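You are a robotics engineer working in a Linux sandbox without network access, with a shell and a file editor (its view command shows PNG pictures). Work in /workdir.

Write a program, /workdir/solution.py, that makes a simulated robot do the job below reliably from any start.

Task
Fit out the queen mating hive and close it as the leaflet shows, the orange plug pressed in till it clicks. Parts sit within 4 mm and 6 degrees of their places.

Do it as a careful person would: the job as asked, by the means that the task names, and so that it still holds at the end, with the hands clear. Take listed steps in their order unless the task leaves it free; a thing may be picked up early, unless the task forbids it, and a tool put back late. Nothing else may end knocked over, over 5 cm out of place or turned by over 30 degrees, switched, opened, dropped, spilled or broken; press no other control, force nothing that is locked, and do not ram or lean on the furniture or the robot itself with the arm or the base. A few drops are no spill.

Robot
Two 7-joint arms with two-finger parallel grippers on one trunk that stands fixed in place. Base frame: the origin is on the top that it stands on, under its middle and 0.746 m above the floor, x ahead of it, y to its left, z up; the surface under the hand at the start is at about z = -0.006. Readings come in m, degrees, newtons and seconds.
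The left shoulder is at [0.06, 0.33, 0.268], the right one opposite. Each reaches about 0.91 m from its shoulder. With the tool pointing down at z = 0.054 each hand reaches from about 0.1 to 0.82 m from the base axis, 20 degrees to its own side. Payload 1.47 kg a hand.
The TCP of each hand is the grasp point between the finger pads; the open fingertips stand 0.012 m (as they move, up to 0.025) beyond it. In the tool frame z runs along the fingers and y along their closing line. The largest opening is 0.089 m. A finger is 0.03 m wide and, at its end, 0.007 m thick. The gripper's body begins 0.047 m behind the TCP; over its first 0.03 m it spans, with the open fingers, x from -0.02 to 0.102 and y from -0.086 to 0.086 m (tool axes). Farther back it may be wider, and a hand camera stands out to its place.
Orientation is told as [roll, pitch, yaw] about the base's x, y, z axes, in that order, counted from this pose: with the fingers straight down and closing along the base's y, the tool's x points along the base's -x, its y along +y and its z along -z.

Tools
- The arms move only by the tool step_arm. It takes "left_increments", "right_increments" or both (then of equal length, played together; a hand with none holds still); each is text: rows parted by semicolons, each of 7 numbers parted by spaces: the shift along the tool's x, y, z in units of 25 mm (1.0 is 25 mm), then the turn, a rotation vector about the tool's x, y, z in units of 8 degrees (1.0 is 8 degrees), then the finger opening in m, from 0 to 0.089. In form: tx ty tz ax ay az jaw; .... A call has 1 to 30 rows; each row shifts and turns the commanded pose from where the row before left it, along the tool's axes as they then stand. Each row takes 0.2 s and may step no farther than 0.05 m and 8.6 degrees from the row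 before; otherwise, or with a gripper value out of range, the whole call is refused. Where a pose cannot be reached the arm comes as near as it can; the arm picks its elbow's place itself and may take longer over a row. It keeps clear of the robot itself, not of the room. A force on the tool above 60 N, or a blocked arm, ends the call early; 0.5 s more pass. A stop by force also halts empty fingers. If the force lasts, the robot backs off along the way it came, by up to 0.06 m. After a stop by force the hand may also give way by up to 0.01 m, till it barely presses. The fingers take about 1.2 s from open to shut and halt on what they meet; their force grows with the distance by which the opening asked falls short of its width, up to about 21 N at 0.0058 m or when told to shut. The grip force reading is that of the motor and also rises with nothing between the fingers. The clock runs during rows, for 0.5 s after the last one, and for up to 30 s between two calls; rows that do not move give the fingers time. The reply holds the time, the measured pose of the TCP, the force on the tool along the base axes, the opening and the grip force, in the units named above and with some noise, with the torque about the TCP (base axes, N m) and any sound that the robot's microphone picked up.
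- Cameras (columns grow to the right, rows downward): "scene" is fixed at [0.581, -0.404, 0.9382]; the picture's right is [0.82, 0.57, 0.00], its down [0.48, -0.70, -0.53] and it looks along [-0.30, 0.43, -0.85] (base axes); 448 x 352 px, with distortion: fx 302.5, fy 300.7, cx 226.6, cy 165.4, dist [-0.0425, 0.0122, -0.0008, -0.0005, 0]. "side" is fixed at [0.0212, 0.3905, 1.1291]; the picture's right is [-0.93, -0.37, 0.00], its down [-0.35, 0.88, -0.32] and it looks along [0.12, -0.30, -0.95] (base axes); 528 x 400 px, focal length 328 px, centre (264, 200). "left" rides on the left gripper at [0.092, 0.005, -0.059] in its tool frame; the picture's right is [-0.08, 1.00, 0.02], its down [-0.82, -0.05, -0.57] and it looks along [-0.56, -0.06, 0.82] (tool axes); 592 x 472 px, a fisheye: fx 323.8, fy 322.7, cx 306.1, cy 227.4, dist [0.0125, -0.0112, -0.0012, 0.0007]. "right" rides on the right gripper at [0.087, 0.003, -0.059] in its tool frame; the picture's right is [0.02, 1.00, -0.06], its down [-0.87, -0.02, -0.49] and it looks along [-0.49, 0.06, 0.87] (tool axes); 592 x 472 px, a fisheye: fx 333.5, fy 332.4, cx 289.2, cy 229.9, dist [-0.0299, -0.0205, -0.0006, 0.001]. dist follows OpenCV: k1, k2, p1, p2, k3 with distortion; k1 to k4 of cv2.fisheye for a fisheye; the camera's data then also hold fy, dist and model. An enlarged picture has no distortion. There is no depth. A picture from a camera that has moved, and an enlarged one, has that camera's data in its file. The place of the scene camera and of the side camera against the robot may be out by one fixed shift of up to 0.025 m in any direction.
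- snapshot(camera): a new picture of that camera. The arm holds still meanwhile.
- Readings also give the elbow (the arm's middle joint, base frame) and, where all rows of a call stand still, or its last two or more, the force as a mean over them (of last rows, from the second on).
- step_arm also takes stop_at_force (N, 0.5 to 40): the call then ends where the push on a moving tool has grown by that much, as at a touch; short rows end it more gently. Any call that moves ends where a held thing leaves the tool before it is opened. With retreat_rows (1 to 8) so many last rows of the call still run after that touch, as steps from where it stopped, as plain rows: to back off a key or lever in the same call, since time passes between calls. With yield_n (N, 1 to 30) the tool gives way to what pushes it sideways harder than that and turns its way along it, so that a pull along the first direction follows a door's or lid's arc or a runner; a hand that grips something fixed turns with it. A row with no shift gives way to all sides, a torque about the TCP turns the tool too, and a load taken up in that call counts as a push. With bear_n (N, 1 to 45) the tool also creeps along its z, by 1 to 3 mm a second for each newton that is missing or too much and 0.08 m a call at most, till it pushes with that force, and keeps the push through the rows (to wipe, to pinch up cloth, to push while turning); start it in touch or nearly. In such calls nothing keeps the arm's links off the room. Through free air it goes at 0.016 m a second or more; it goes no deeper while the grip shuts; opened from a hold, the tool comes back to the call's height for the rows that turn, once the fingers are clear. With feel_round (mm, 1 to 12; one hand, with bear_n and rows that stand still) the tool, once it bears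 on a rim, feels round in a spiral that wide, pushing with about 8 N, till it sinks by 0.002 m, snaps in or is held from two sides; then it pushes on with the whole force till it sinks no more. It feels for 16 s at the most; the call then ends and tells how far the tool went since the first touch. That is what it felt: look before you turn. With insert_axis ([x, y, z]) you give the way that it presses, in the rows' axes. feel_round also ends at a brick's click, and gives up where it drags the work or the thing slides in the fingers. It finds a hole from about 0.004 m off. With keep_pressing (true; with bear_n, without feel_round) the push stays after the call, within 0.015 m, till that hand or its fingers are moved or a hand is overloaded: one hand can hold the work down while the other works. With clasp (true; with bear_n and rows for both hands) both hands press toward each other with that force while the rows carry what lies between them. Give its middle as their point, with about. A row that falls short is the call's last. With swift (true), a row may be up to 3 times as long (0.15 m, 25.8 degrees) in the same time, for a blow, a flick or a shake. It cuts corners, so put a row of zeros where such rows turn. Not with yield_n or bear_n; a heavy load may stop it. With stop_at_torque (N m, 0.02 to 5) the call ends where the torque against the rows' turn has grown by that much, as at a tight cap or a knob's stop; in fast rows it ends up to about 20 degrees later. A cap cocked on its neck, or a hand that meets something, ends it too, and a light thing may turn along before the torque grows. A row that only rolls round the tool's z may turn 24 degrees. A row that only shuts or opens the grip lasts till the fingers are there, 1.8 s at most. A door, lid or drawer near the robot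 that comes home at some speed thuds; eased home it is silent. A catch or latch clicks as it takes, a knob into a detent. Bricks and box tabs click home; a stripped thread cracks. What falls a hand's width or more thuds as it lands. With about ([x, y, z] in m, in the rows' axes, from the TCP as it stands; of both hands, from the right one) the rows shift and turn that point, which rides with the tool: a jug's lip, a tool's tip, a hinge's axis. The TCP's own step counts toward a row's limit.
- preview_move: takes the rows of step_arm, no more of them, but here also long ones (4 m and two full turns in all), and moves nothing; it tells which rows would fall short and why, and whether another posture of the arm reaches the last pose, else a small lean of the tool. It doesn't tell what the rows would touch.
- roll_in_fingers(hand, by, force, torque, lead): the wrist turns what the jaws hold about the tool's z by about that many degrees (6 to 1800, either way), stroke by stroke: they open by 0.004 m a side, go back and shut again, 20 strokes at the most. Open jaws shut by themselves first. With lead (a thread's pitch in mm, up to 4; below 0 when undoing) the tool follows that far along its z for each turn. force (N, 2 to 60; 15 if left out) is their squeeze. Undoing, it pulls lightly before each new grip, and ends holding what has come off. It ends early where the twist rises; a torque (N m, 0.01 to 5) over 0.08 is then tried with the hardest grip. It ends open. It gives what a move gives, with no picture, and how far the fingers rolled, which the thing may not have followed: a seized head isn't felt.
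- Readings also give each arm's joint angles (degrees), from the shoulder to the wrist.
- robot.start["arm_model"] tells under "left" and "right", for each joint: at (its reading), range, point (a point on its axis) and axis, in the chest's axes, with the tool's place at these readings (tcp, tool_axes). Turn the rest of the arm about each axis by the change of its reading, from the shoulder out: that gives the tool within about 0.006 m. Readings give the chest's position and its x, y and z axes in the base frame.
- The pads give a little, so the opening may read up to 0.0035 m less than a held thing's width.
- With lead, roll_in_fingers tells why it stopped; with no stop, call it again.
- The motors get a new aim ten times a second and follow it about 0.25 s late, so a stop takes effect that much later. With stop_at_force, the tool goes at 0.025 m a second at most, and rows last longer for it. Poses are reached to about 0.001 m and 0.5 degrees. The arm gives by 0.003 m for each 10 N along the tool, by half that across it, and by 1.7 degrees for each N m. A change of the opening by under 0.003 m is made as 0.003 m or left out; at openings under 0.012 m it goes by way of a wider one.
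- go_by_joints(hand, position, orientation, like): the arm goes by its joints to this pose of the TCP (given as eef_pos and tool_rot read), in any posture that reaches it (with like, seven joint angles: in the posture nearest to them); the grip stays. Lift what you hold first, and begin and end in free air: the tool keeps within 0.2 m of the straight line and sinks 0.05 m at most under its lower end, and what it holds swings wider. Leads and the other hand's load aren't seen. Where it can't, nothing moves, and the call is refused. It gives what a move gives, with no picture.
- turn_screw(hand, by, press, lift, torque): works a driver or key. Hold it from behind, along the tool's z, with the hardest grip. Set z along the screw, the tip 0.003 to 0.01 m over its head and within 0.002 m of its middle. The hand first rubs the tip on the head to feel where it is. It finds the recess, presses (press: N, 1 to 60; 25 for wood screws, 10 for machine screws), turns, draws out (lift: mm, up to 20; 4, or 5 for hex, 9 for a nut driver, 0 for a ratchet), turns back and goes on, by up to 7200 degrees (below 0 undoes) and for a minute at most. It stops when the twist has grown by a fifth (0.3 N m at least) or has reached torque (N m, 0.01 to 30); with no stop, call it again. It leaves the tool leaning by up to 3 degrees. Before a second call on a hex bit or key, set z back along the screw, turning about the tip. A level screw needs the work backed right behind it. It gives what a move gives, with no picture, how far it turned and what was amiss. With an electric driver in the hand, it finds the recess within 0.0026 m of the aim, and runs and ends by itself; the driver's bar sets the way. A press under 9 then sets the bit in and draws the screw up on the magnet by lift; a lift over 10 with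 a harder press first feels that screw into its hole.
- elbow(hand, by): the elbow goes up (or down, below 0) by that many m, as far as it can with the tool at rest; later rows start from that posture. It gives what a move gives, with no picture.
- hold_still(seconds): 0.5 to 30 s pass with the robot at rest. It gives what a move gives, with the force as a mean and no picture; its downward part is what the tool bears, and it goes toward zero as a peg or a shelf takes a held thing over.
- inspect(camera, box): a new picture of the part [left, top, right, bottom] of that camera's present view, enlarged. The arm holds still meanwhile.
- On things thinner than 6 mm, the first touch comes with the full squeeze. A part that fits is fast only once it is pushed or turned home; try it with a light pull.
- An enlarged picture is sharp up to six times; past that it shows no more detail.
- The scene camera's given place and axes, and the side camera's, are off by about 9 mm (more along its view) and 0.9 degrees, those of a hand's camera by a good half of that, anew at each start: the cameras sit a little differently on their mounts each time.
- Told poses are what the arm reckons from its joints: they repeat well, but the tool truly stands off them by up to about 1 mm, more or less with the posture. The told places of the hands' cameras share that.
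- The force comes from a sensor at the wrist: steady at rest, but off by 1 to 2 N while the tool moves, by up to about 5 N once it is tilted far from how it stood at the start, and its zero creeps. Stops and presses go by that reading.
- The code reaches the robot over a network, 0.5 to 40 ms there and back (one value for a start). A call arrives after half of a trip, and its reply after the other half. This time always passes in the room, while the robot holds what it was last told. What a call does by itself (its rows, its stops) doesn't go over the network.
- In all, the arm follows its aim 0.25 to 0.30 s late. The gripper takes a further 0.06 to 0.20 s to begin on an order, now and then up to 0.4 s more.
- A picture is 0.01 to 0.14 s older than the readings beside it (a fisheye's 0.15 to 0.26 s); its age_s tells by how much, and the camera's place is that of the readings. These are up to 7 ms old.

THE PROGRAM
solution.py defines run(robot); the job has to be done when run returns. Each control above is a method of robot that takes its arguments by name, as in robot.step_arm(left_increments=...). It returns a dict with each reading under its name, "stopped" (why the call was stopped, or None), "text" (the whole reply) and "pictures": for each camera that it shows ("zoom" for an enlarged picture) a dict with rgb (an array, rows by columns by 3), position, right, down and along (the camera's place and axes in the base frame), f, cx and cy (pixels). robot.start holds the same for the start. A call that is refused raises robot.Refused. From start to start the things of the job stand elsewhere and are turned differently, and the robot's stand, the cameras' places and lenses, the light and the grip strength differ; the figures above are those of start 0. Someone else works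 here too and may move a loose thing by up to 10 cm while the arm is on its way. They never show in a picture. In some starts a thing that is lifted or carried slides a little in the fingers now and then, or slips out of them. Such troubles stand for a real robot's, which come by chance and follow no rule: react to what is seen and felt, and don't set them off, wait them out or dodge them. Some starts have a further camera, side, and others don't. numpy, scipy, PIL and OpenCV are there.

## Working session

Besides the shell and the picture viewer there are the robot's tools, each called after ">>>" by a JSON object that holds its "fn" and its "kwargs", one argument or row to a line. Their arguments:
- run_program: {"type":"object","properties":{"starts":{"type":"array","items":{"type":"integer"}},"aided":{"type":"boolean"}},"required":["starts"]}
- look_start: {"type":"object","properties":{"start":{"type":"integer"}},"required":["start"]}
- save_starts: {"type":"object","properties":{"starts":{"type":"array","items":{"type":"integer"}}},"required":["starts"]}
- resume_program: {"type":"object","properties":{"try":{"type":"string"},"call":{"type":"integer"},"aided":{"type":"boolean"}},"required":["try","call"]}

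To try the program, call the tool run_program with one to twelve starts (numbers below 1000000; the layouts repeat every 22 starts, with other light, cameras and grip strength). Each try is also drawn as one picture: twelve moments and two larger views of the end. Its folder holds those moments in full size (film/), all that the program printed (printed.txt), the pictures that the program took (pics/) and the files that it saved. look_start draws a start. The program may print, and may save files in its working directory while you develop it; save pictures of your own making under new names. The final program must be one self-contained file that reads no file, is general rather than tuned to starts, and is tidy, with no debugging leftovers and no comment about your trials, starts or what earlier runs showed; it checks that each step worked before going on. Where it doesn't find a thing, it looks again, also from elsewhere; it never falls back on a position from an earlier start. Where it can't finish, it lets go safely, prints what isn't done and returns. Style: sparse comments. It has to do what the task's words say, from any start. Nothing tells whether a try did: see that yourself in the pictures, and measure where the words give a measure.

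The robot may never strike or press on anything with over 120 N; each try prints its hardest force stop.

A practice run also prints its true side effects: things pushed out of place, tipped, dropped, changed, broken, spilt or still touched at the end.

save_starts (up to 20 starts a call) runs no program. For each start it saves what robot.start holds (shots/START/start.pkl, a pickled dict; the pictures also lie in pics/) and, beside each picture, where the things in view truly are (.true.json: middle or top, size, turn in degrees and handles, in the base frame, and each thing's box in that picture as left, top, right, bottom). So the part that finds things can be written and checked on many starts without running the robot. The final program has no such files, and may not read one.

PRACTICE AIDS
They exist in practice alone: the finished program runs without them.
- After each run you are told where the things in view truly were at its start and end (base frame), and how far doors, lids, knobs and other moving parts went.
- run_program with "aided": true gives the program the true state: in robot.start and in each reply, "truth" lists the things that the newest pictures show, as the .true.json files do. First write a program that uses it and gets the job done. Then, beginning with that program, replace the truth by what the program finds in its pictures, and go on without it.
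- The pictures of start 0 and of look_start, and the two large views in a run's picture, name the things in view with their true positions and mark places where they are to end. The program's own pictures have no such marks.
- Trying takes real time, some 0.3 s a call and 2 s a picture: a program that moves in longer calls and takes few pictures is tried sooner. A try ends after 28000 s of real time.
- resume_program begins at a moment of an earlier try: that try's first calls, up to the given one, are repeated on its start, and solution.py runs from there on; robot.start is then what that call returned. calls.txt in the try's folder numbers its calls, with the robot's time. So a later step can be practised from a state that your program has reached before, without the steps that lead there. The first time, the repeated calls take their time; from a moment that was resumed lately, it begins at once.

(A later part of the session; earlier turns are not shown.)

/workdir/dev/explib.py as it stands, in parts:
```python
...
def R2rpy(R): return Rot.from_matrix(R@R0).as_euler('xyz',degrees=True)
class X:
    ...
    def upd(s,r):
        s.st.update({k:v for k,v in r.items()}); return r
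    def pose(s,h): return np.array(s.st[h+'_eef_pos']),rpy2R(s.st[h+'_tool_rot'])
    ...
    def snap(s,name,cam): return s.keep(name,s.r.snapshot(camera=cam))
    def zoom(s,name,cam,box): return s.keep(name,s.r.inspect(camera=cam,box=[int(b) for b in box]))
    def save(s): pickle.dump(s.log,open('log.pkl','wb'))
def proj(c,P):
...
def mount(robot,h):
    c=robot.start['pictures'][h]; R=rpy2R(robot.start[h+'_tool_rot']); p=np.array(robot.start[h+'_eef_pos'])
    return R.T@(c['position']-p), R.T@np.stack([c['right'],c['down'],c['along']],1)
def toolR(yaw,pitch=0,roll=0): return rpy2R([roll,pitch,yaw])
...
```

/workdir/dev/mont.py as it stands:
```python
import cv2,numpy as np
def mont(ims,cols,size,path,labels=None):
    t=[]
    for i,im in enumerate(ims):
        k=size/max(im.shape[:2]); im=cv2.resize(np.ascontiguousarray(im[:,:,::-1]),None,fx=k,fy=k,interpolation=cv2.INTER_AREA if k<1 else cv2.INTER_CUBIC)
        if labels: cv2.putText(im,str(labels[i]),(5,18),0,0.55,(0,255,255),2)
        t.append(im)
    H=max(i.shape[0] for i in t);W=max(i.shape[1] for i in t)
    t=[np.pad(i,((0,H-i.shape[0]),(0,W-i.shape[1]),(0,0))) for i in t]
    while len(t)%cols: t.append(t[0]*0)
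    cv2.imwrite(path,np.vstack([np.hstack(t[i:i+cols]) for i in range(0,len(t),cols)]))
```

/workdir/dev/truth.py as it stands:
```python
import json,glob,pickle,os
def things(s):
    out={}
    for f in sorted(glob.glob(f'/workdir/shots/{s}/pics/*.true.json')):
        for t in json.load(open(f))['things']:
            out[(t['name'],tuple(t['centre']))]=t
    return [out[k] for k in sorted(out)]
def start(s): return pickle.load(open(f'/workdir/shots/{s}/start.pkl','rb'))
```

View /workdir/view/c.jpg

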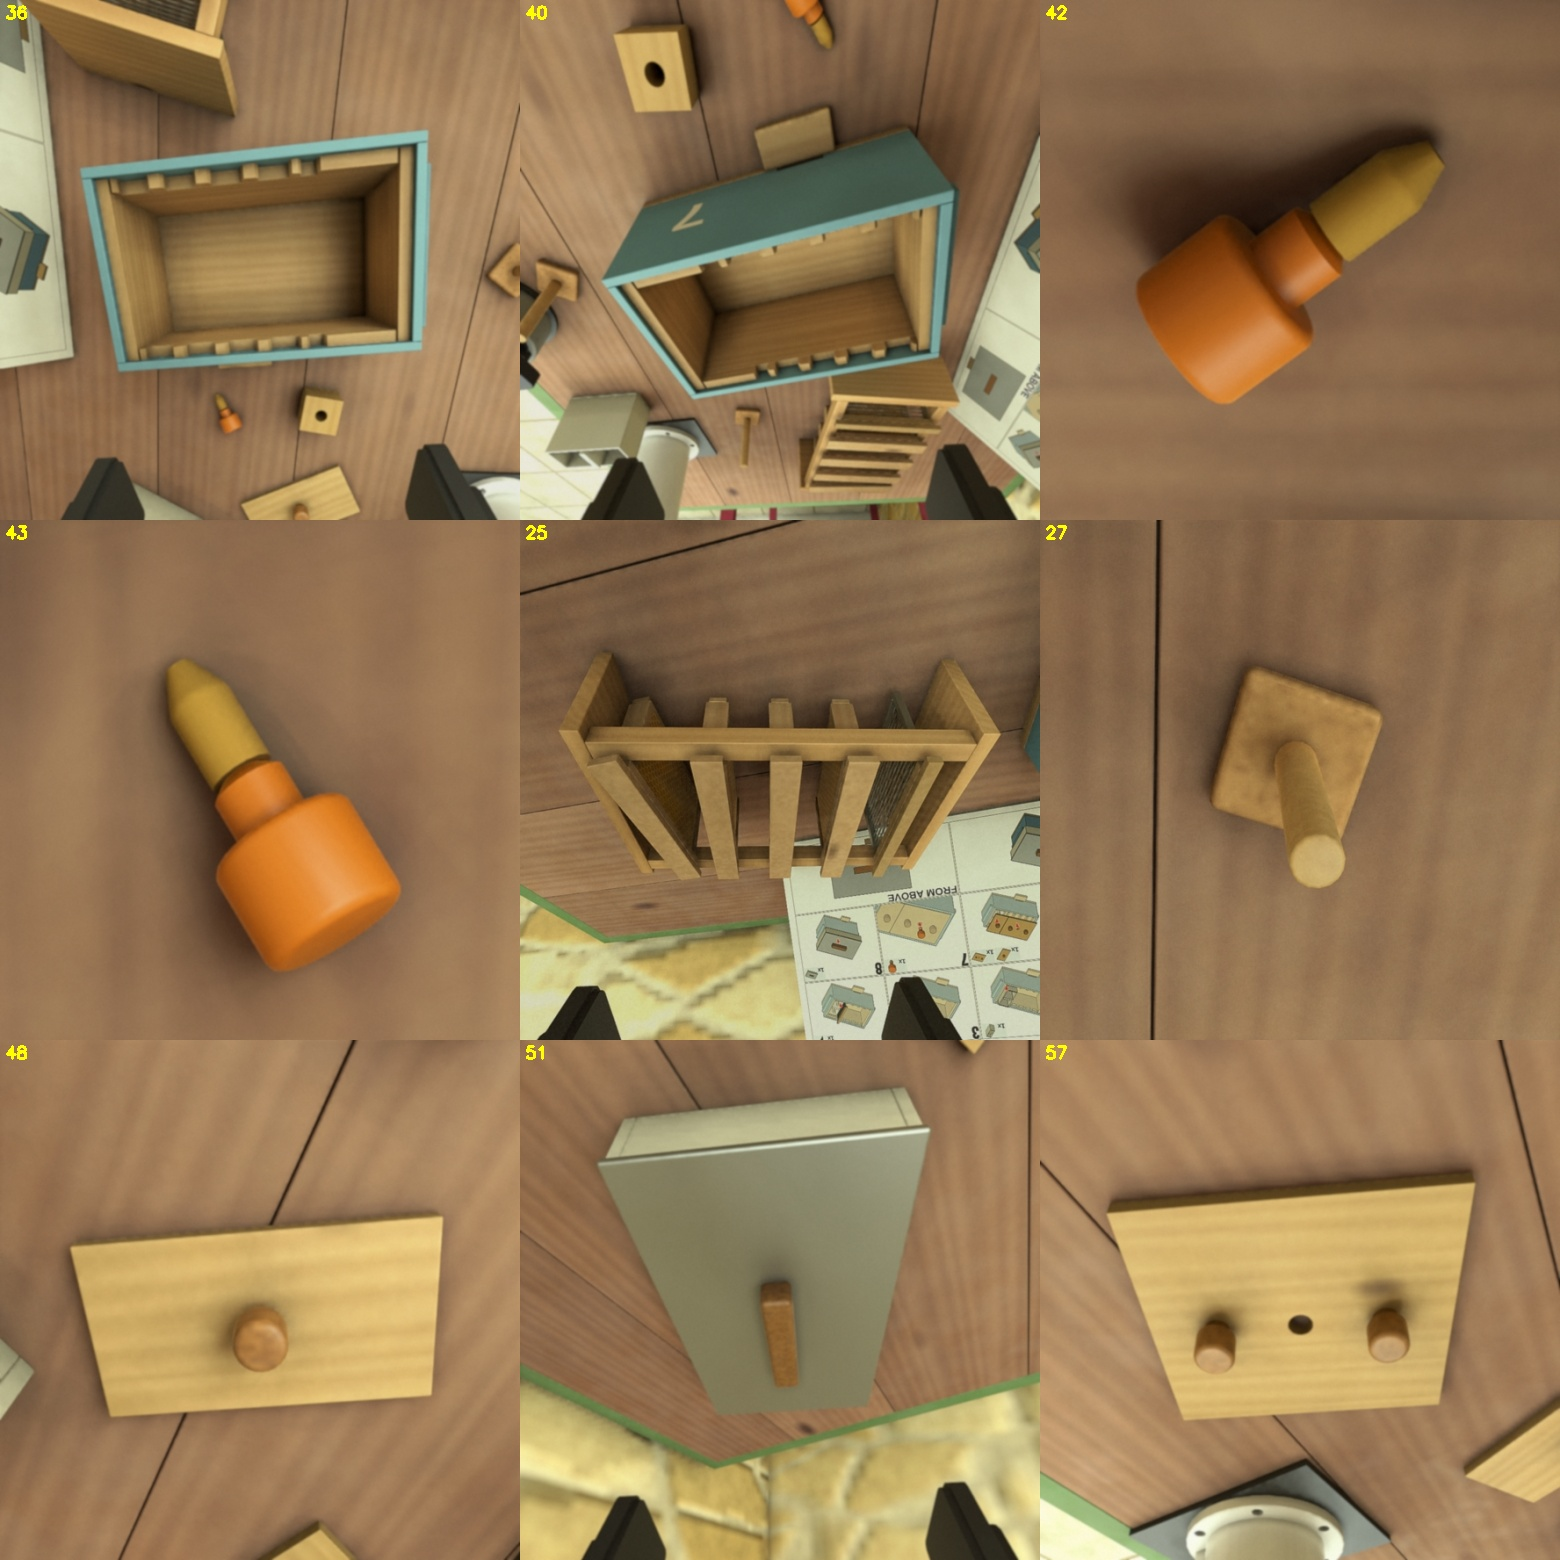

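```bash
cd /workdir/dev; python -c "
from truth import *
import numpy as np
from scipy.spatial.transform import Rotation as Rot
np.set_printoptions(precision=4,suppress=True)
for s in (0,5):
  for h in ('left','right'):
    m=start(s)['arm_model'][h]
    P=np.array(m['point']+[m['tcp']]);A=np.array(m['axis']+m['tool_axes'])
    for j in range(7):
        R=Rot.from_rotvec(-np.radians(m['at'][j])*A[j]/np.linalg.norm(A[j])).as_matrix()
        P[j+1:]=(P[j+1:]-P[j])@R.T+P[j]; A[j+1:]=A[j+1:]@R.T
    print(h); print(np.hstack([P[:7]-P[0],A[:7]])); print(P[7]-P[0],A[7:].ravel())
  break
"; grep -c . ../runs/005_start0/calls.txt; head -12 ../runs/005_start0/calls.txt
```

```text
left
[[ 0.      0.      0.      0.      0.     -1.    ]
 [ 0.      0.      0.     -0.0001  1.      0.    ]
 [-0.      0.      0.293  -0.     -0.     -1.    ]
 [ 0.0524  0.      0.2931 -0.      1.     -0.    ]
 [-0.025   0.0001  0.6356 -0.     -0.     -1.    ]
 [-0.025   0.0001  0.6356 -0.      1.     -0.    ]
 [-0.101   0.      0.7326 -0.0001 -0.     -1.    ]]
[-0.101  -0.      0.8824] [-1.     -0.      0.0001  0.     -1.      0.      0.0001  0.      1.    ]
right
[[ 0.      0.      0.      0.      0.      1.    ]
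 [ 0.      0.      0.      0.      1.      0.    ]
 [ 0.      0.      0.2931 -0.     -0.      1.    ]
 [ 0.0525  0.      0.293  -0.0001  1.      0.    ]
 [-0.025  -0.0001  0.6355  0.     -0.      1.    ]
 [-0.025  -0.0001  0.6355 -0.      1.      0.    ]
 [-0.101  -0.0001  0.7326  0.0001 -0.      1.    ]]
[-0.101  -0.0001  0.8824] [-1.      0.      0.0001 -0.     -1.     -0.      0.0001 -0.      1.    ]
147
1 2.1 s step_arm
2 3.5 s step_arm
3 3.5 s snapshot
4 3.5 s inspect
5 5.1 s step_arm
6 5.1 s snapshot
7 5.2 s inspect
8 8.0 s step_arm
9 8.1 s snapshot
10 8.1 s inspect
11 9.6 s step_arm
12 9.7 s snapshot
```

```bash
cd /workdir; cat >> dev/explib.py <<'E'
def rz(a):
    a=np.asarray(a,float); c,s=np.cos(a),np.sin(a); M=np.zeros(a.shape+(3,3)); M[...,0,0]=M[...,1,1]=c; M[...,0,1]=-s; M[...,1,0]=s; M[...,2,2]=1; return M
def ry(a):
    a=np.asarray(a,float); c,s=np.cos(a),np.sin(a); M=np.zeros(a.shape+(3,3)); M[...,0,0]=M[...,2,2]=c; M[...,0,2]=s; M[...,2,0]=-s; M[...,1,1]=1; return M
UP=np.array([0.0525,0,0.293]);FO=np.array([-0.0775,0,0.3425]);HA=np.array([-0.076,0,0.2469])
LIM=np.array([[-175,175],[-116,118],[-175,175],[-3,181],[-175,175],[-95,178],[-175,175.]])
SH={'left':np.array([0.06,0.33,0.268]),'right':np.array([0.06,-0.33,0.268])}
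SG={'left':np.array([-1,1,-1,1,-1,1,-1]),'right':np.ones(7)}
def ik(h,p,R,m=3):
    q7=np.radians(np.arange(-174,174.1,0.5))
    R6=R@np.diag([-1.,-1,1])@rz(-q7); W=p-SH[h]-R6@HA
    c=((W**2).sum(1)-UP@UP-FO@FO)/(2*np.linalg.norm(UP)*np.linalg.norm(FO))
    out=[]
    with np.errstate(invalid='ignore'):
        q4=np.arccos(c)+np.arctan2(UP[0],UP[2])-np.arctan2(FO[0],FO[2])
        v=ry(-q4)@UP+FO; w=np.einsum('nji,nj->ni',R6,W)
        for sg in (1,-1):
            q6=-np.arctan2(w[:,0],w[:,2])+sg*np.arccos(v[:,2]/np.hypot(w[:,0],w[:,2]))
            q5=np.arctan2(0*q6,v[:,0])-np.arctan2(w[:,1],np.cos(q6)*w[:,0]+np.sin(q6)*w[:,2])
            R3=R6@ry(-q6)@rz(-q5)@ry(-q4)
            for s2 in(1,-1):
                out.append(np.stack([np.arctan2(s2*R3[:,1,2],s2*R3[:,0,2]),s2*np.arccos(R3[:,2,2]),np.arctan2(s2*R3[:,2,1],-s2*R3[:,2,0]),q4,q5,q6,q7],1))
    Q=np.degrees(np.vstack(out)); Q=(Q+178.5)%360-178.5
    Q=Q[((Q>LIM[:,0]+m)&(Q<LIM[:,1]-m)).all(1)]
    return Q*SG[h]
def best(h,p,R):
    Q=ik(h,np.array(p),R)
    if not len(Q): return None
    return Q[np.argmin(Q[:,2]**2+0.3*Q[:,4]**2)]
def go(x,h,p,R,q=None):
    q=best(h,p,R) if q is None else q
    if q is None: print('  no ik',np.round(p,3)); return False
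    t=x.st['clock']
    try: r=x.upd(x.r.go_by_joints(hand=h,position=[float(v) for v in p],orientation=[float(v) for v in R2rpy(R)],like=[float(v) for v in q]))
    except x.r.Refused as e: print('  refused',np.round(p,3),np.round(q),e); return False
    pp,RR=x.pose(h)
    print('  go',h,np.round(p,3),np.round(q),'dq',np.abs(q-r[h+'_joint angles']).max().round(1),'e',np.round((pp-p)*1000,1),np.round(np.degrees(Rot.from_matrix(RR.T@R).magnitude()),1),'t',round(r['clock']-t,1),r['stopped'],extra(r))
    return True
def extra(r): return [l for l in r['text'].split('\n') if not l.startswith(('left_','right_','chest','clock')) and 'joints allow' not in l]
def view(x,h,name,P,yaw,pitch,dist,rad,snap=False):
    c,A=mount(x.r,h); R=toolR(yaw,pitch); P=np.array(P,float)
    d=A[:,2]-0.2*A[:,1]; d/=np.linalg.norm(d)
    p=P-R@d*dist-R@c
    print(name,yaw,pitch,end='')
    if not go(x,h,p,R): return
    q,Rq=x.pose(h)
    cam=dict(x.r.start['pictures'][h]); W=Rq@A
    cam.update(position=q+Rq@c,right=W[:,0],down=W[:,1],along=W[:,2])
    if snap: x.snap(name+':'+h,h)
    u,v=proj(cam,P)[0]; w=rad/np.linalg.norm(P-cam['position'])*cam['f']
    try: x.zoom(name+':'+h,h,[max(0,u-w),max(0,v-w),min(591,u+w),min(471,v+w)])
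    except x.r.Refused as e: print('refused',e)
E
cat dev/explib.py > solution.py; cat >> solution.py <<'E'
def run(robot):
    np.set_printoptions(suppress=True,linewidth=200)
    x=X(robot); x.yaw={}
    T={t['name']:t for t in robot.start['truth']}
    g=lambda n,z:[*T[n]['centre'][:2],z]
    go(x,'left',[0.25,0.55,0.35],toolR(180))
    B=g('blue hive box',0.10)
    for yaw,pitch in [(0,0),(5,25),(275,0),(275,25),(275,-15),(185,0),(185,20),(95,20),(95,0),(95,-25)]:
        view(x,'right','box',B,yaw,pitch,0.3,0.13,snap=pitch==0)
    for yaw,pitch,dx in [(95,0,0.06),(95,0,-0.06),(275,0,0.06),(275,0,-0.06)]:
        view(x,'right','boxz',np.array(B)+[dx,0.06*np.sin(np.radians(yaw))-0.012,0.01],yaw,pitch,0.25,0.065)
    for yaw,pitch in [(-16,20),(-16,-30),(30,-30),(74,20),(74,-20),(164,0)]:
        view(x,'right','stand',g('frame stand',0.08),yaw,pitch,0.3,0.135)
    for yaw,pitch in [(90,0),(160,-30),(220,20)]:
        view(x,'right','float',[0.234,-0.27,0.04],yaw,pitch,0.28,0.05)
    for yaw,pitch in [(220,-20),(180,-10),(260,-5),(270,10)]:
        view(x,'right','feeder',g('white syrup feeder',0.06),yaw,pitch,0.32,0.08)
    for z in (0.3,0.25,0.15):
        for yaw in (267,87):
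            print('above feeder',z,yaw,end='')
            if go(x,'right',g('white syrup feeder',z),toolR(yaw)):
                print(robot.preview_move(right_increments='0 0 %.2f 0 0 0 0.03'%((z-0.09)/0.025))['text'])
    go(x,'right',[0.2,-0.1,0.3],toolR(220))
    for yaw in (235,145,55,-35):
        print('above float',yaw,end='')
        if go(x,'right',[0.091,0.03,0.25],toolR(yaw)):
            print(robot.preview_move(right_increments='0 0 6.6 0 0 0 0.03')['text'])
    x.save()
E
```

```text
(no output)
```

>>> {"fn": "run_program", "kwargs": {
  "starts": [0],
  "aided": true
}}

```text
start 0: the program ran to its end; ended at 90 s after 77 calls; force stops 0; side effects: none; picture: runs/006_start0/film.png
truly, at the start (base frame, m): blue hive box middle [0.348, 0.046, 0.057], turned -175.0 degrees; comb frame middle [0.43, -0.218, 0.058], turned 74.0 degrees; comb frame middle [0.417, -0.265, 0.058], turned 74.0 degrees; comb frame middle [0.404, -0.313, 0.058], turned 74.0 degrees; comb frame middle [0.39, -0.361, 0.058], turned -93.0 degrees; wire queen excluder middle [0.443, -0.173, 0.055], turned -106.0 degrees; white syrup feeder middle [0.021, -0.202, 0.046], turned 87.0 degrees; cork float middle [0.234, -0.27, 0.043], turned 162.0 degrees; cork float middle [0.091, 0.03, 0.043], turned 145.0 degrees; crown board middle [0.204, 0.497, 0.009], turned 151.0 degrees; narrow feeder lid middle [0.301, 0.321, 0.009], turned 116.0 degrees; hive roof middle [0.518, 0.447, 0.036], turned -120.0 degrees; orange queen cell plug middle [0.394, 0.194, 0.003], turned -93.0 degrees; plug block middle [0.285, 0.185, 0.012], turned -98.0 degrees; frame stand middle [0.417, -0.264, 0.042], turned -106.0 degrees; leaflet middle [0.665, -0.087, 0.131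], turned -91.0 degrees
truly, at the end (base frame, m): blue hive box middle [0.348, 0.046, 0.057], turned -175.0 degrees; comb frame middle [0.43, -0.218, 0.058], turned 74.0 degrees; comb frame middle [0.417, -0.265, 0.058], turned 74.0 degrees; comb frame middle [0.404, -0.313, 0.058], turned 74.0 degrees; comb frame middle [0.39, -0.361, 0.058], turned -93.0 degrees; wire queen excluder middle [0.443, -0.173, 0.055], turned -106.0 degrees; white syrup feeder middle [0.021, -0.202, 0.046], turned 87.0 degrees; cork float middle [0.234, -0.27, 0.043], turned 162.0 degrees; cork float middle [0.091, 0.03, 0.043], turned 145.0 degrees; crown board middle [0.204, 0.497, 0.009], turned 151.0 degrees; narrow feeder lid middle [0.301, 0.321, 0.009], turned 116.0 degrees; hive roof middle [0.518, 0.447, 0.036], turned -120.0 degrees; orange queen cell plug middle [0.394, 0.194, 0.003], turned -93.0 degrees; plug block middle [0.285, 0.185, 0.012], turned -98.0 degrees
ne []
feeder 270 10  go right [-0.003 -0.233  0.303] [133. -85.   2. 155.  -5. 103.  42.] dq 5.0 e [-0.3 -0.6  0.2] 0.3 t 1.3 None []
above feeder 0.3 267  go right [ 0.021 -0.202  0.3  ] [ -73. -112.    0.  138.    0.  154. -160.] dq 117.1 e [0.3 0.1 0.1] 0.2 t 2.8 None []
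right hand would fall short: row 1 (row 1: joint 2, 4 at its end (1 is at the shoulder); short by 0.017 m and 0.0 degrees; another posture of the arm reaches the last pose)
above feeder 0.3 87  go right [ 0.021 -0.202  0.3  ] [ -73. -112.    0.  138.    0.  154.   20.] dq 114.6 e [ 0.  -0.2  0.1] 0.1 t 4.2 None []
right hand would fall short: row 1 (row 1: the arm would meet the robot's body; short by 0.177 m and 0.0 degrees; no clear posture reaches the last pose from here; it does with the tool turned by [-2.0, -30.0, 0.0] degrees about the base axes)
above feeder 0.25 267  go right [ 0.021 -0.202  0.25 ] [107. -77.  -0. 161.  -0.  96.  20.] dq 3.4 e [ 0.2 -0.2  0. ] 0.3 t 3.1 None []
right hand would fall short: row 1 (row 1: joint 2, 4 at its end (1 is at the shoulder); short by 0.017 m and 0.0 degrees; another posture of the arm reaches the last pose)
above feeder 0.25 87  go right [ 0.021 -0.202  0.25 ] [ 107.  -77.   -0.  161.   -0.   96. -160.] dq 0.6 e [ 0.2 -0.2  0. ] 0.1 t 4.2 None []
right hand would fall short: row 1 (row 1: the arm would meet the robot's body; short by 0.154 m and 0.0 degrees; no clear posture reaches the last pose from here; it does with the tool turned by [-2.0, -30.0, 0.0] degrees about the base axes)
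above feeder 0.15 267  refused [ 0.021 -0.202  0.15 ] [ 78. -92.  27. 178.  27.  94.  -8.] it found no way there; nothing moved
above feeder 0.15 87  refused [ 0.021 -0.202  0.15 ] [ 136.  -92.  -27.  178.  -27.   94. -132.] it found no way there; nothing moved
  go right [ 0.2 -0.1  0.3] [ 58. -42.   0. 140.   0.  81.  18.] dq 2.3 e [0.1 0.5 0.4] 0.2 t 4.3 None []
above float 235  go right [0.091 0.03  0.25 ] [ 85. -22.   0. 135.   0.  67.  30.] dq 2.9 e [-0.7  0.1 -0.2] 0.4 t 1.5 None []
every row is in reach
above float 145  go right [0.091 0.03  0.25 ] [ 85. -22.   0. 135.   0.  67. 120.] dq 0.2 e [-0.2 -0.3 -0.3] 0.2 t 2.5 None []
every row is in reach
above float 55  go right [0.091 0.03  0.25 ] [  85.  -22.    0.  135.    0.   67. -150.] dq 1.1 e [-0.1  0.  -0.2] 0.2 t 6.0 None []
every row is in reach
above float -35  go right [0.091 0.03  0.25 ] [ 85. -22.   0. 135.   0.  67. -60.] dq 3.0 e [-0.1 -0.1 -0.4] 0.2 t 2.6 None []
every row is in reach
```

```bash
cd /workdir; cut -c1-400 runs/006_start0/printed.txt | head -28
```

```text
  go left [0.25 0.55 0.35] [-49. -36.  -0. 129.  -0.  87. -49.] dq 2.1 e [0.4 0.  0. ] 0.0 t 3.5 None []
box 0 0  go right [0.342 0.023 0.326] [  53.   -5.   -2.  107.   -0.   79. -128.] dq 0.8 e [-0.2  0.5  0.7] 0.2 t 1.0 None []
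box 5 25  go right [0.44  0.031 0.307] [  35.   30.    3.   62.   13.  108. -146.] dq 2.1 e [-0.   0.2 -0.3] 0.3 t 1.7 None []
box 275 0  go right [0.325 0.05  0.326] [ 53.  -3.   2. 104.   0.  79. -40.] dq 1.3 e [-0.6 -0.1 -0.4] 0.2 t 2.8 None []
box 275 25  go right [ 0.333 -0.046  0.307] [ 40. -28.  -4. 136.  22.  60. -68.] dq 0.2 e [-0.5 -0.6 -0.4] 0.0 t 1.5 None []
box 275 -15  go right [0.32  0.108 0.317] [ 64.  18.  -1.  78.  -8.  97. -32.] dq 2.0 e [ 0.   0.6 -0.1] 0.2 t 2.0 None []
box 185 0  go right [0.352 0.069 0.326] [50.  3.  4. 97. -0. 80. 49.] dq 4.5 e [-0.2  0.1 -0.1] 0.1 t 2.4 None []
box 185 20  go right [0.274 0.062 0.314] [ 67. -14.   2. 121. -19.  65.  72.] dq 3.1 e [-0.5  0.1 -0.3] 0.4 t 1.3 None []
box 95 20  go right [0.364 0.12  0.314] [ 62.  31.  -1.  60. -11. 106. 144.] dq 0.9 e [-0.5  0.4 -0.3] 0.2 t 2.2 None []
box 95 0  go right [0.371 0.042 0.326] [ 57.   1.  -7. 100.   0.  79. 135.] dq 0.6 e [-0.1 -0.2  0.6] 0.2 t 1.6 None []
box 95 -25  go right [ 0.38  -0.052  0.302] [ 34. -20.  -3. 130.  25.  61. 106.] dq 1.6 e [ 0.4 -0.1 -0.1] 0.2 t 1.5 None []
boxz 95 0  go right [0.427 0.105 0.289] [ 50.  18.   0.  83.  -0.  78. 135.] dq 0.4 e [-0.3  0.1 -0.2] 0.2 t 1.7 None []
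boxz 95 0  go right [0.307 0.105 0.289] [ 60.   4.   0. 102.  -0.  74. 146.] dq 5.1 e [-0.7  0.2 -0.2] 0.1 t 1.1 None []
boxz 275 0  go right [ 0.389 -0.037  0.289] [ 41.  -7.   1. 115.   0.  72. -54.] dq 4.0 e [-0.4 -0.3 -0.2] 0.4 t 4.7 None []
boxz 275 0  go right [ 0.269 -0.037  0.289] [ 55. -23.  -0. 130.  -0.  74. -40.] dq 0.7 e [-0.2  0.2 -0.2] 0.2 t 1.1 None []
stand -16 20  go right [ 0.48  -0.306  0.294] [   2.    5.   -2.   98.    6.   96. -164.] dq 8.6 e [-0.4 -0.3  0.2] 0.2 t 3.2 None []
stand -16 -30  go right [ 0.297 -0.253  0.273] [  28.  -71.    7.  165.  -17.   66. -128.] dq 0.9 e [-0.3  0.2  0.2] 0.0 t 2.3 None []
stand 30 -30  go right [ 0.326 -0.343  0.273] [-11. -67.  -7. 164.  17.  62. 130.] dq 1.9 e [ 0.1  0.3 -0.4] 0.1 t 5.8 None []
stand 74 20  go right [ 0.459 -0.201  0.294] [ 18.  -1.   8. 107. -15.  88. 134.] dq 1.9 e [0.6 0.2 0.1] 0.2 t 2.2 None []
stand 74 -20  go right [ 0.416 -0.35   0.29 ] [-13. -25.  -2. 133.  20.  73.  85.] dq 0.4 e [-0.3 -0.2  0.4] 0.1 t 1.8 None []
stand 164 0  go right [ 0.429 -0.244  0.306] [ 13. -19.   1. 124.   0.  76.  29.] dq 1.1 e [ 0.2  0.2 -0.3] 0.2 t 1.9 None []
float 90 0  go right [ 0.255 -0.269  0.247] [ 17. -58.   0. 157.   0.  82. 107.] dq 0.6 e [ 0.   0.4 -0.4] 0.3 t 2.3 None []
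float 160 -30  go right [ 0.338 -0.285  0.219] [  1. -12.  -1. 131.  10.  90.  18.] dq 0.5 e [-0.2  0.   0.3] 0.3 t 2.6 None []
float 220 20  refused [ 0.166 -0.299  0.234] [ -10. -110.   -6.  171.    9.  105.  -46.] it found no way there; nothing moved
feeder 220 -20  go right [ 0.078 -0.122  0.286] [ 74. -40.  -1. 141.  10.  96.  32.] dq 2.7 e [-0.3 -0.1  0.2] 0.2 t 2.2 None []
feeder 180 -10  go right [ 0.075 -0.178  0.299] [ 72. -66.  -2. 150.   8.  99.  72.] dq 3.7 e [-0.3 -0.3 -0.3] 0.3 t 1.5 None []
feeder 260 -5  go right [ 0.003 -0.165  0.303] [107. -58.  -0. 147.   2.  96.  26.] dq 3.6 e [-0.5  0.1  0.1] 0.2 t 1.7 None []
feeder 270 10  go right [-0.003 -0.233  0.303] [133. -85.   2. 155.  -5. 103.  42.] dq 5.0 e [-0.3 -0.6  0.2] 0.3 t 1.3 None []
```

```bash
cd /workdir/dev; python -c "
import pickle
from mont import *
L=pickle.load(open('../runs/006_start0/log.pkl','rb'))
print([(i,l[0][:5],list(l[1]['pictures'])[0][0]) for i,l in enumerate(L)])
idx=[13,14,15,16,28,26]
mont([L[i][1]['pictures']['zoom']['rgb'] for i in idx],3,592,'../view/c.jpg',idx)
"
```

```text
[(0, 'box:r', 'r'), (1, 'box:r', 'z'), (2, 'box:r', 'z'), (3, 'box:r', 'r'), (4, 'box:r', 'z'), (5, 'box:r', 'z'), (6, 'box:r', 'z'), (7, 'box:r', 'r'), (8, 'box:r', 'z'), (9, 'box:r', 'z'), (10, 'box:r', 'z'), (11, 'box:r', 'r'), (12, 'box:r', 'z'), (13, 'box:r', 'z'), (14, 'boxz:', 'z'), (15, 'boxz:', 'z'), (16, 'boxz:', 'z'), (17, 'boxz:', 'z'), (18, 'stand', 'z'), (19, 'stand', 'z'), (20, 'stand', 'z'), (21, 'stand', 'z'), (22, 'stand', 'z'), (23, 'stand', 'z'), (24, 'float', 'z'), (25, 'float', 'z'), (26, 'feede', 'z'), (27, 'feede', 'z'), (28, 'feede', 'z'), (29, 'feede', 'z')]
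```

View /workdir/view/c.jpg

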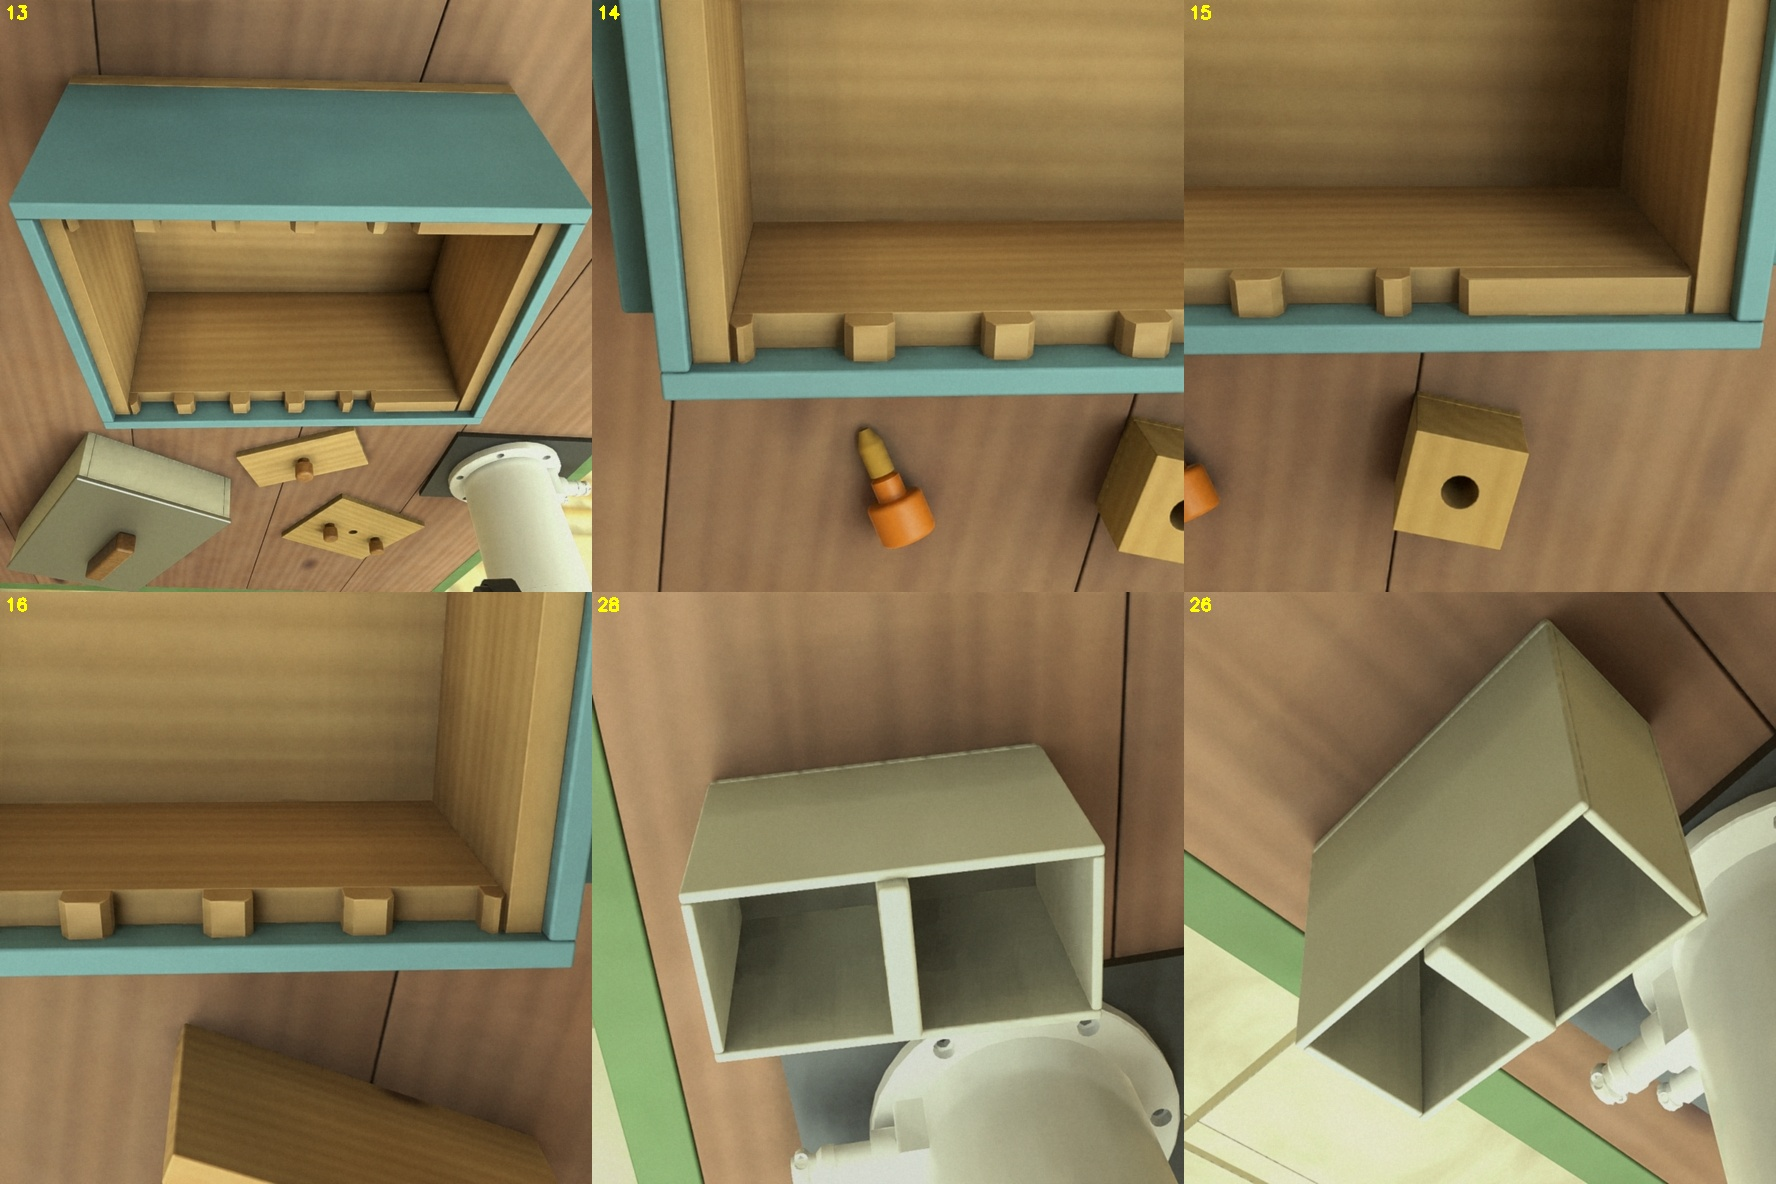

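```bash
cd /workdir/dev; python -c "
from truth import *
import numpy as np
np.set_printoptions(precision=2,suppress=True,linewidth=200)
D={}
S=[]
for s in range(22):
    T={t['name']:t for t in things(s+22 if s<18 else s)+things(s)}
    for n,t in T.items(): D.setdefault(n,{})[s]=np.array(t['size'])*1000
    b=T['blue hive box']
    S.append(b['size'][0]/.26)
    st=T['frame stand']; z0=b['foot_top_z'][0]
    print(s,round(S[-1],3),st['size'],'ftop-stop',round(T['comb frame']['foot_top_z'][1]-st['foot_top_z'][1],3),'exc',np.array(T['wire queen excluder']['foot_top_z'])*1000-z0*1000,T.get('leaflet',{}).get('centre'),T.get('leaflet',{}).get('yaw'))
S=np.array(S)
names=[n for n in D if n not in('leaflet','frame stand')]
for it in range(3):
    N={n:np.mean([D[n][s]/S[s] for s in D[n]],0) for n in names}
    S=np.array([sum(D[n][s]@N[n] for n in names)/sum(N[n]@N[n] for n in names) for s in range(22)])
for n in names: print(n,N[n],np.std([D[n][s]/S[s] for s in D[n]],0))
print(list(S.round(4).tolist()))
"
```

```text
0 1.019 [0.277, 0.153, 0.097] ftop-stop 0.015 exc [  9. 112.] [0.665, -0.087, 0.131] -91.0
1 1.054 [0.278, 0.154, 0.103] ftop-stop 0.016 exc [ 12. 119.] [0.712, -0.119, 0.124] -95.0
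2 0.95 [0.275, 0.156, 0.101] ftop-stop 0.007 exc [ 12. 108.] [0.708, 0.0, 0.135] -91.0
3 1.085 [0.277, 0.153, 0.096] ftop-stop 0.022 exc [ 10. 119.] [0.688, -0.226, 0.118] -88.0
4 0.969 [0.28, 0.153, 0.097] ftop-stop 0.007 exc [  7. 104.] [0.62, -0.1, 0.136] -99.0
5 1.038 [0.281, 0.157, 0.104] ftop-stop 0.011 exc [ 10. 114.] [0.738, 0.067, 0.142] -96.0
6 1.073 [0.264, 0.157, 0.098] ftop-stop 0.016 exc [  9. 117.] [0.689, -0.134, 0.128] -93.0
7 0.942 [0.282, 0.152, 0.097] ftop-stop 0.007 exc [  9. 104.] [0.716, -0.036, 0.13] -95.0
8 1.05 [0.268, 0.156, 0.099] ftop-stop 0.015 exc [  9. 115.] [0.726, -0.179, 0.13] -85.0
9 0.958 [0.273, 0.156, 0.099] ftop-stop 0.006 exc [  9. 105.] [0.688, 0.215, 0.137] -91.0
10 0.954 [0.275, 0.152, 0.097] ftop-stop 0.007 exc [  8. 104.] [0.704, 0.125, 0.118] -98.0
11 1.012 [0.264, 0.152, 0.103] ftop-stop 0.009 exc [ 10. 112.] [0.685, 0.161, 0.134] -86.0
12 1.015 [0.278, 0.153, 0.101] ftop-stop 0.011 exc [ 10. 112.] [0.711, -0.011, 0.127] -91.0
13 1.085 [0.281, 0.157, 0.1] ftop-stop 0.016 exc [ 10. 119.] [0.708, 0.114, 0.131] -95.0
14 1.05 [0.282, 0.149, 0.103] ftop-stop 0.016 exc [ 13. 119.] [0.708, -0.358, 0.122] -91.0
15 0.965 [0.284, 0.149, 0.098] ftop-stop 0.007 exc [  8. 105.] [0.714, -0.192, 0.133] -96.0
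16 1.065 [0.272, 0.148, 0.103] ftop-stop 0.016 exc [ 11. 118.] [0.729, -0.028, 0.131] -91.0
17 1.062 [0.272, 0.149, 0.102] ftop-stop 0.015 exc [ 11. 118.] [0.704, 0.06, 0.133] -84.0
18 1.038 [0.272, 0.159, 0.1] ftop-stop 0.008 exc [ 10. 115.] [0.685, -0.194, 0.136] -98.0
19 1.081 [0.272, 0.15, 0.1] ftop-stop 0.018 exc [ 10. 119.] [0.697, 0.206, 0.138] -96.0
20 0.988 [0.266, 0.155, 0.104] ftop-stop 0.007 exc [ 11. 110.] [0.674, 0.189, 0.131] -92.0
21 1.038 [0.265, 0.154, 0.102] ftop-stop 0.016 exc [ 10. 117.] None None
blue hive box [260.   176.33 123.47] [0.23 0.26 0.32]
comb frame [ 19.96 130.53  94.61] [0.25 0.23 0.31]
cork float [39.75 39.75 95.63] [0.29 0.29 0.3 ]
crown board [150.41 130.53  29.83] [0.25 0.23 0.31]
hive roof [260.  170.5  81.8] [0.23 0.23 0.22]
narrow feeder lid [ 67.71 130.53  29.83] [0.32 0.23 0.31]
orange queen cell plug [21.96 21.96 44.81] [0.24 0.24 0.32]
plug block [39.75 39.75 35.88] [0.29 0.29 0.28]
white syrup feeder [ 50.73 109.67 102.66] [0.27 0.26 0.29]
wire queen excluder [  9.96 130.53 100.66] [0.35 0.23 0.3 ]
[1.0206, 1.0551, 0.9505, 1.0853, 0.9686, 1.0369, 1.0728, 0.9429, 1.0493, 0.957, 0.9522, 1.0112, 1.0135, 1.0853, 1.0499, 0.9649, 1.0653, 1.0627, 1.0389, 1.0811, 0.9895, 1.0389]
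```

```bash
cd /workdir/dev; cat > meas.py <<'E'
import pickle,cv2,numpy as np
from scipy.spatial.transform import Rotation as Rot
from scipy.optimize import least_squares
from explib import proj
from mont import mont
np.set_printoptions(precision=2,suppress=True,linewidth=200)
OFF=0.5
def load(run):
    out=[]
    for n,r,st in pickle.load(open(f'/workdir/runs/{run}/log.pkl','rb')):
        p=dict(list(r['pictures'].values())[0]); p['name']=n; p['st']=st
        p['hand']=min(('left','right'),key=lambda h:abs(np.linalg.norm(p['position']-st[h+'_eef_pos'])-.107))
        out.append(p)
    return out
def fixed(p,d):
    A=np.stack([p['right'],p['down'],p['along']],1); q=dict(p)
    q['position']=p['position']+A@d[:3]/1000; A=A@Rot.from_rotvec(np.radians(d[3:])).as_matrix()
    q['right'],q['down'],q['along']=A.T; q['cx']=p['cx']-OFF; q['cy']=p['cy']-OFF; return q
def feat(p):
    if 'F' not in p: p['F']=cv2.GaussianBlur(np.log(p['rgb'].astype(np.float32)+25),(0,0),0.8)
    return p['F']
def find(p,c,P,T,rng,blue=False):
    u=proj(c,P); t=proj(c,P+T*1e-4)-u; t/=np.linalg.norm(t,axis=1)[:,None]; n=t[:,::-1]*[1,-1]
    k=np.arange(-rng-1,rng+1.01,0.5); F=feat(p)
    S=sum(cv2.remap(F,(u[:,None]+n[:,None]*k[:,None]+a*t[:,None]).astype(np.float32),None,cv2.INTER_LINEAR) for a in(-2,0,2))/3
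    g=S[:,2:]-S[:,:-2]; g=np.linalg.norm(g+2*(g-g.mean(2,keepdims=True)),axis=2) if not blue else np.abs(g[...,2]-g[...,0])
    i=np.clip(g.argmax(1),1,g.shape[1]-2); r=np.arange(len(g)); a,b,cc=g[r,i-1],g[r,i],g[r,i+1]
    d=k[1:-1][i]+0.5*np.clip((a-cc)/(2*(a-2*b+cc)-1e-9),-1,1)
    ok=(b>0.02)&(u>rng+3).all(1)&(u<np.array(F.shape[1::-1])-rng-3).all(1)&(b>=a)&(b>=cc)
    return u+n*d[:,None],n,ok
def ortho(c,T,s,z,ext,res=4):
    xs=np.arange(ext[0],ext[1],1/res);ys=np.arange(ext[2],ext[3],1/res)
    X,Y=np.meshgrid(xs,ys);P=np.stack([X.ravel(),Y.ravel(),0*X.ravel()+z],1)*s/1000@T[:3,:3].T+T[:3,3]
    return cv2.remap(c['rgb'],proj(c,P).reshape(len(ys),len(xs),2).astype(np.float32),None,cv2.INTER_CUBIC)
def pose(x,y,z,yaw):
    T=np.eye(4);T[:3,:3]=Rot.from_euler('z',yaw,degrees=True).as_matrix();T[:3,3]=np.array([x,y,z])/1000;return T
def seg(a,b,n=12):
    a,b=np.array(a,float),np.array(b,float); f=np.linspace(.08,.92,n)[:,None]
    return np.hstack([a+(b-a)*f,np.tile((b-a)/np.linalg.norm(b-a),(n,1))])
def rect(x0,x1,y0,y1,z,n=12): return np.vstack([seg((x0,y0,z),(x1,y0,z),n),seg((x1,y0,z),(x1,y1,z),n),seg((x1,y1,z),(x0,y1,z),n),seg((x0,y1,z),(x0,y0,z),n)])
E
cat > cal0.py <<'E'
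import meas
from meas import *
V=[p for p in load('006_start0')+load('005_start0')[33:41] if p['name'].startswith('box')]
for off in (0,0.5):
  meas.OFF=off
  x=np.array([349,34,-175,120,122,76,115,68]+[0.]*12)
  def model(x):
    E=np.vstack([rect(-x[4],x[4],-x[5],x[5],0,30),rect(-x[6],x[6],-x[7],x[7],0,30)]);T=pose(x[0],x[1],x[3],x[2])
    return E[:,:3]/1000@T[:3,:3].T+T[:3,3],E[:,3:]@T[:3,:3].T
  cam=lambda p,x:fixed(p,x[8:14] if p['hand']=='right' else x[14:20])
  for rng in (20,12,8,5,3,2,2):
    P,T=model(x);M=[]
    for p in V:
        c=cam(p,x);u,n,ok=find(p,c,P,T,max(2,int(rng*p['f']/600)),blue=True)
        out=np.cross(T,[0,0,1])*np.repeat([1,-1],120)[:,None]
        ok&=((c['position']-P)*out).sum(1)<0
        M.append((u,n,ok))
    def res(x):
        P,T=model(x); return [((proj(cam(p,x),P)-u)*n).sum(1)[ok]*250/p['f'] for p,(u,n,ok) in zip(V,M)]
    if rng<=5:
        M=[find(p,cam(p,x),P,T,max(2,int(rng*p['f']/600))) for p in V]
    x=least_squares(lambda x:np.concatenate(res(x)+[x[8:]*np.tile([.02]*3+[.2]*3,2),(x[4:6]-x[6:8]-7.5)*.3]),x,loss='cauchy',f_scale=rng*.1).x
  print(off,x,'\n',np.array([np.median(np.abs(r))*1.5 for r in res(x)]))
pickle.dump(x,open('cal0.pkl','wb'))
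E
python cal0.py
```

```text
0 [ 349.13   30.55 -174.25  120.02  121.82   75.35  114.23   68.18    0.02    4.56   -7.16    0.21   -0.     -0.44    4.85   -0.25   -6.52   -0.47   -0.6    -0.45] 
 [0.97 0.42 0.48 0.51 0.12 0.34 0.46 0.28 0.2  0.42 0.23 0.37 0.16 0.17 0.26 0.82 0.12 0.1  1.51 0.58 0.48 1.13 0.44 0.32 0.5  0.98]
0.5 [ 349.09   30.57 -174.3   119.99  121.58   75.25  114.14   68.08    0.46    4.48   -6.66    0.26   -0.15   -0.42    4.99   -0.24   -6.1    -0.35   -0.73   -0.37] 
 [0.79 0.3  0.5  0.3  0.15 0.65 0.44 0.17 0.15 0.46 0.23 0.23 0.2  0.21 0.1  0.7  0.16 0.1  1.29 0.6  0.4  0.67 0.56 0.61 0.52 1.05]
```

```bash
cd /workdir/dev; cat >> meas.py <<'E'
def grid(im,ext,res=4,step=10):
    im=im.copy()
    for x in range(int(np.ceil(ext[0]/step))*step,int(ext[1]),step):
        u=int((x-ext[0])*res); cv2.line(im,(u,0),(u,8),(255,255,0),1); cv2.line(im,(u,im.shape[0]-8),(u,im.shape[0]),(255,255,0),1)
        if x%20==0: cv2.putText(im,str(x),(u-10,22),0,0.4,(255,255,0),1)
    for y in range(int(np.ceil(ext[2]/step))*step,int(ext[3]),step):
        v=int((y-ext[2])*res); cv2.line(im,(0,v),(8,v),(255,255,0),1)
        if y%20==0: cv2.putText(im,str(y),(10,v+4),0,0.4,(255,255,0),1)
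    return im
E
cat > o1.py <<'E'
from meas import *
x=pickle.load(open('cal0.pkl','rb'));V=load('006_start0')
T=pose(x[0],x[1],-6,x[2]);s=1.0167
ext=[-140,140,-110,90]
ims=[grid(ortho(fixed(V[i],x[8:14]),T,s,z,ext,3),ext,3) for i,z in[(10,114),(5,114),(10,8),(5,8)]]
mont(ims,2,840,'../view/c.jpg')
E
python o1.py
```

```text
(no output)
```

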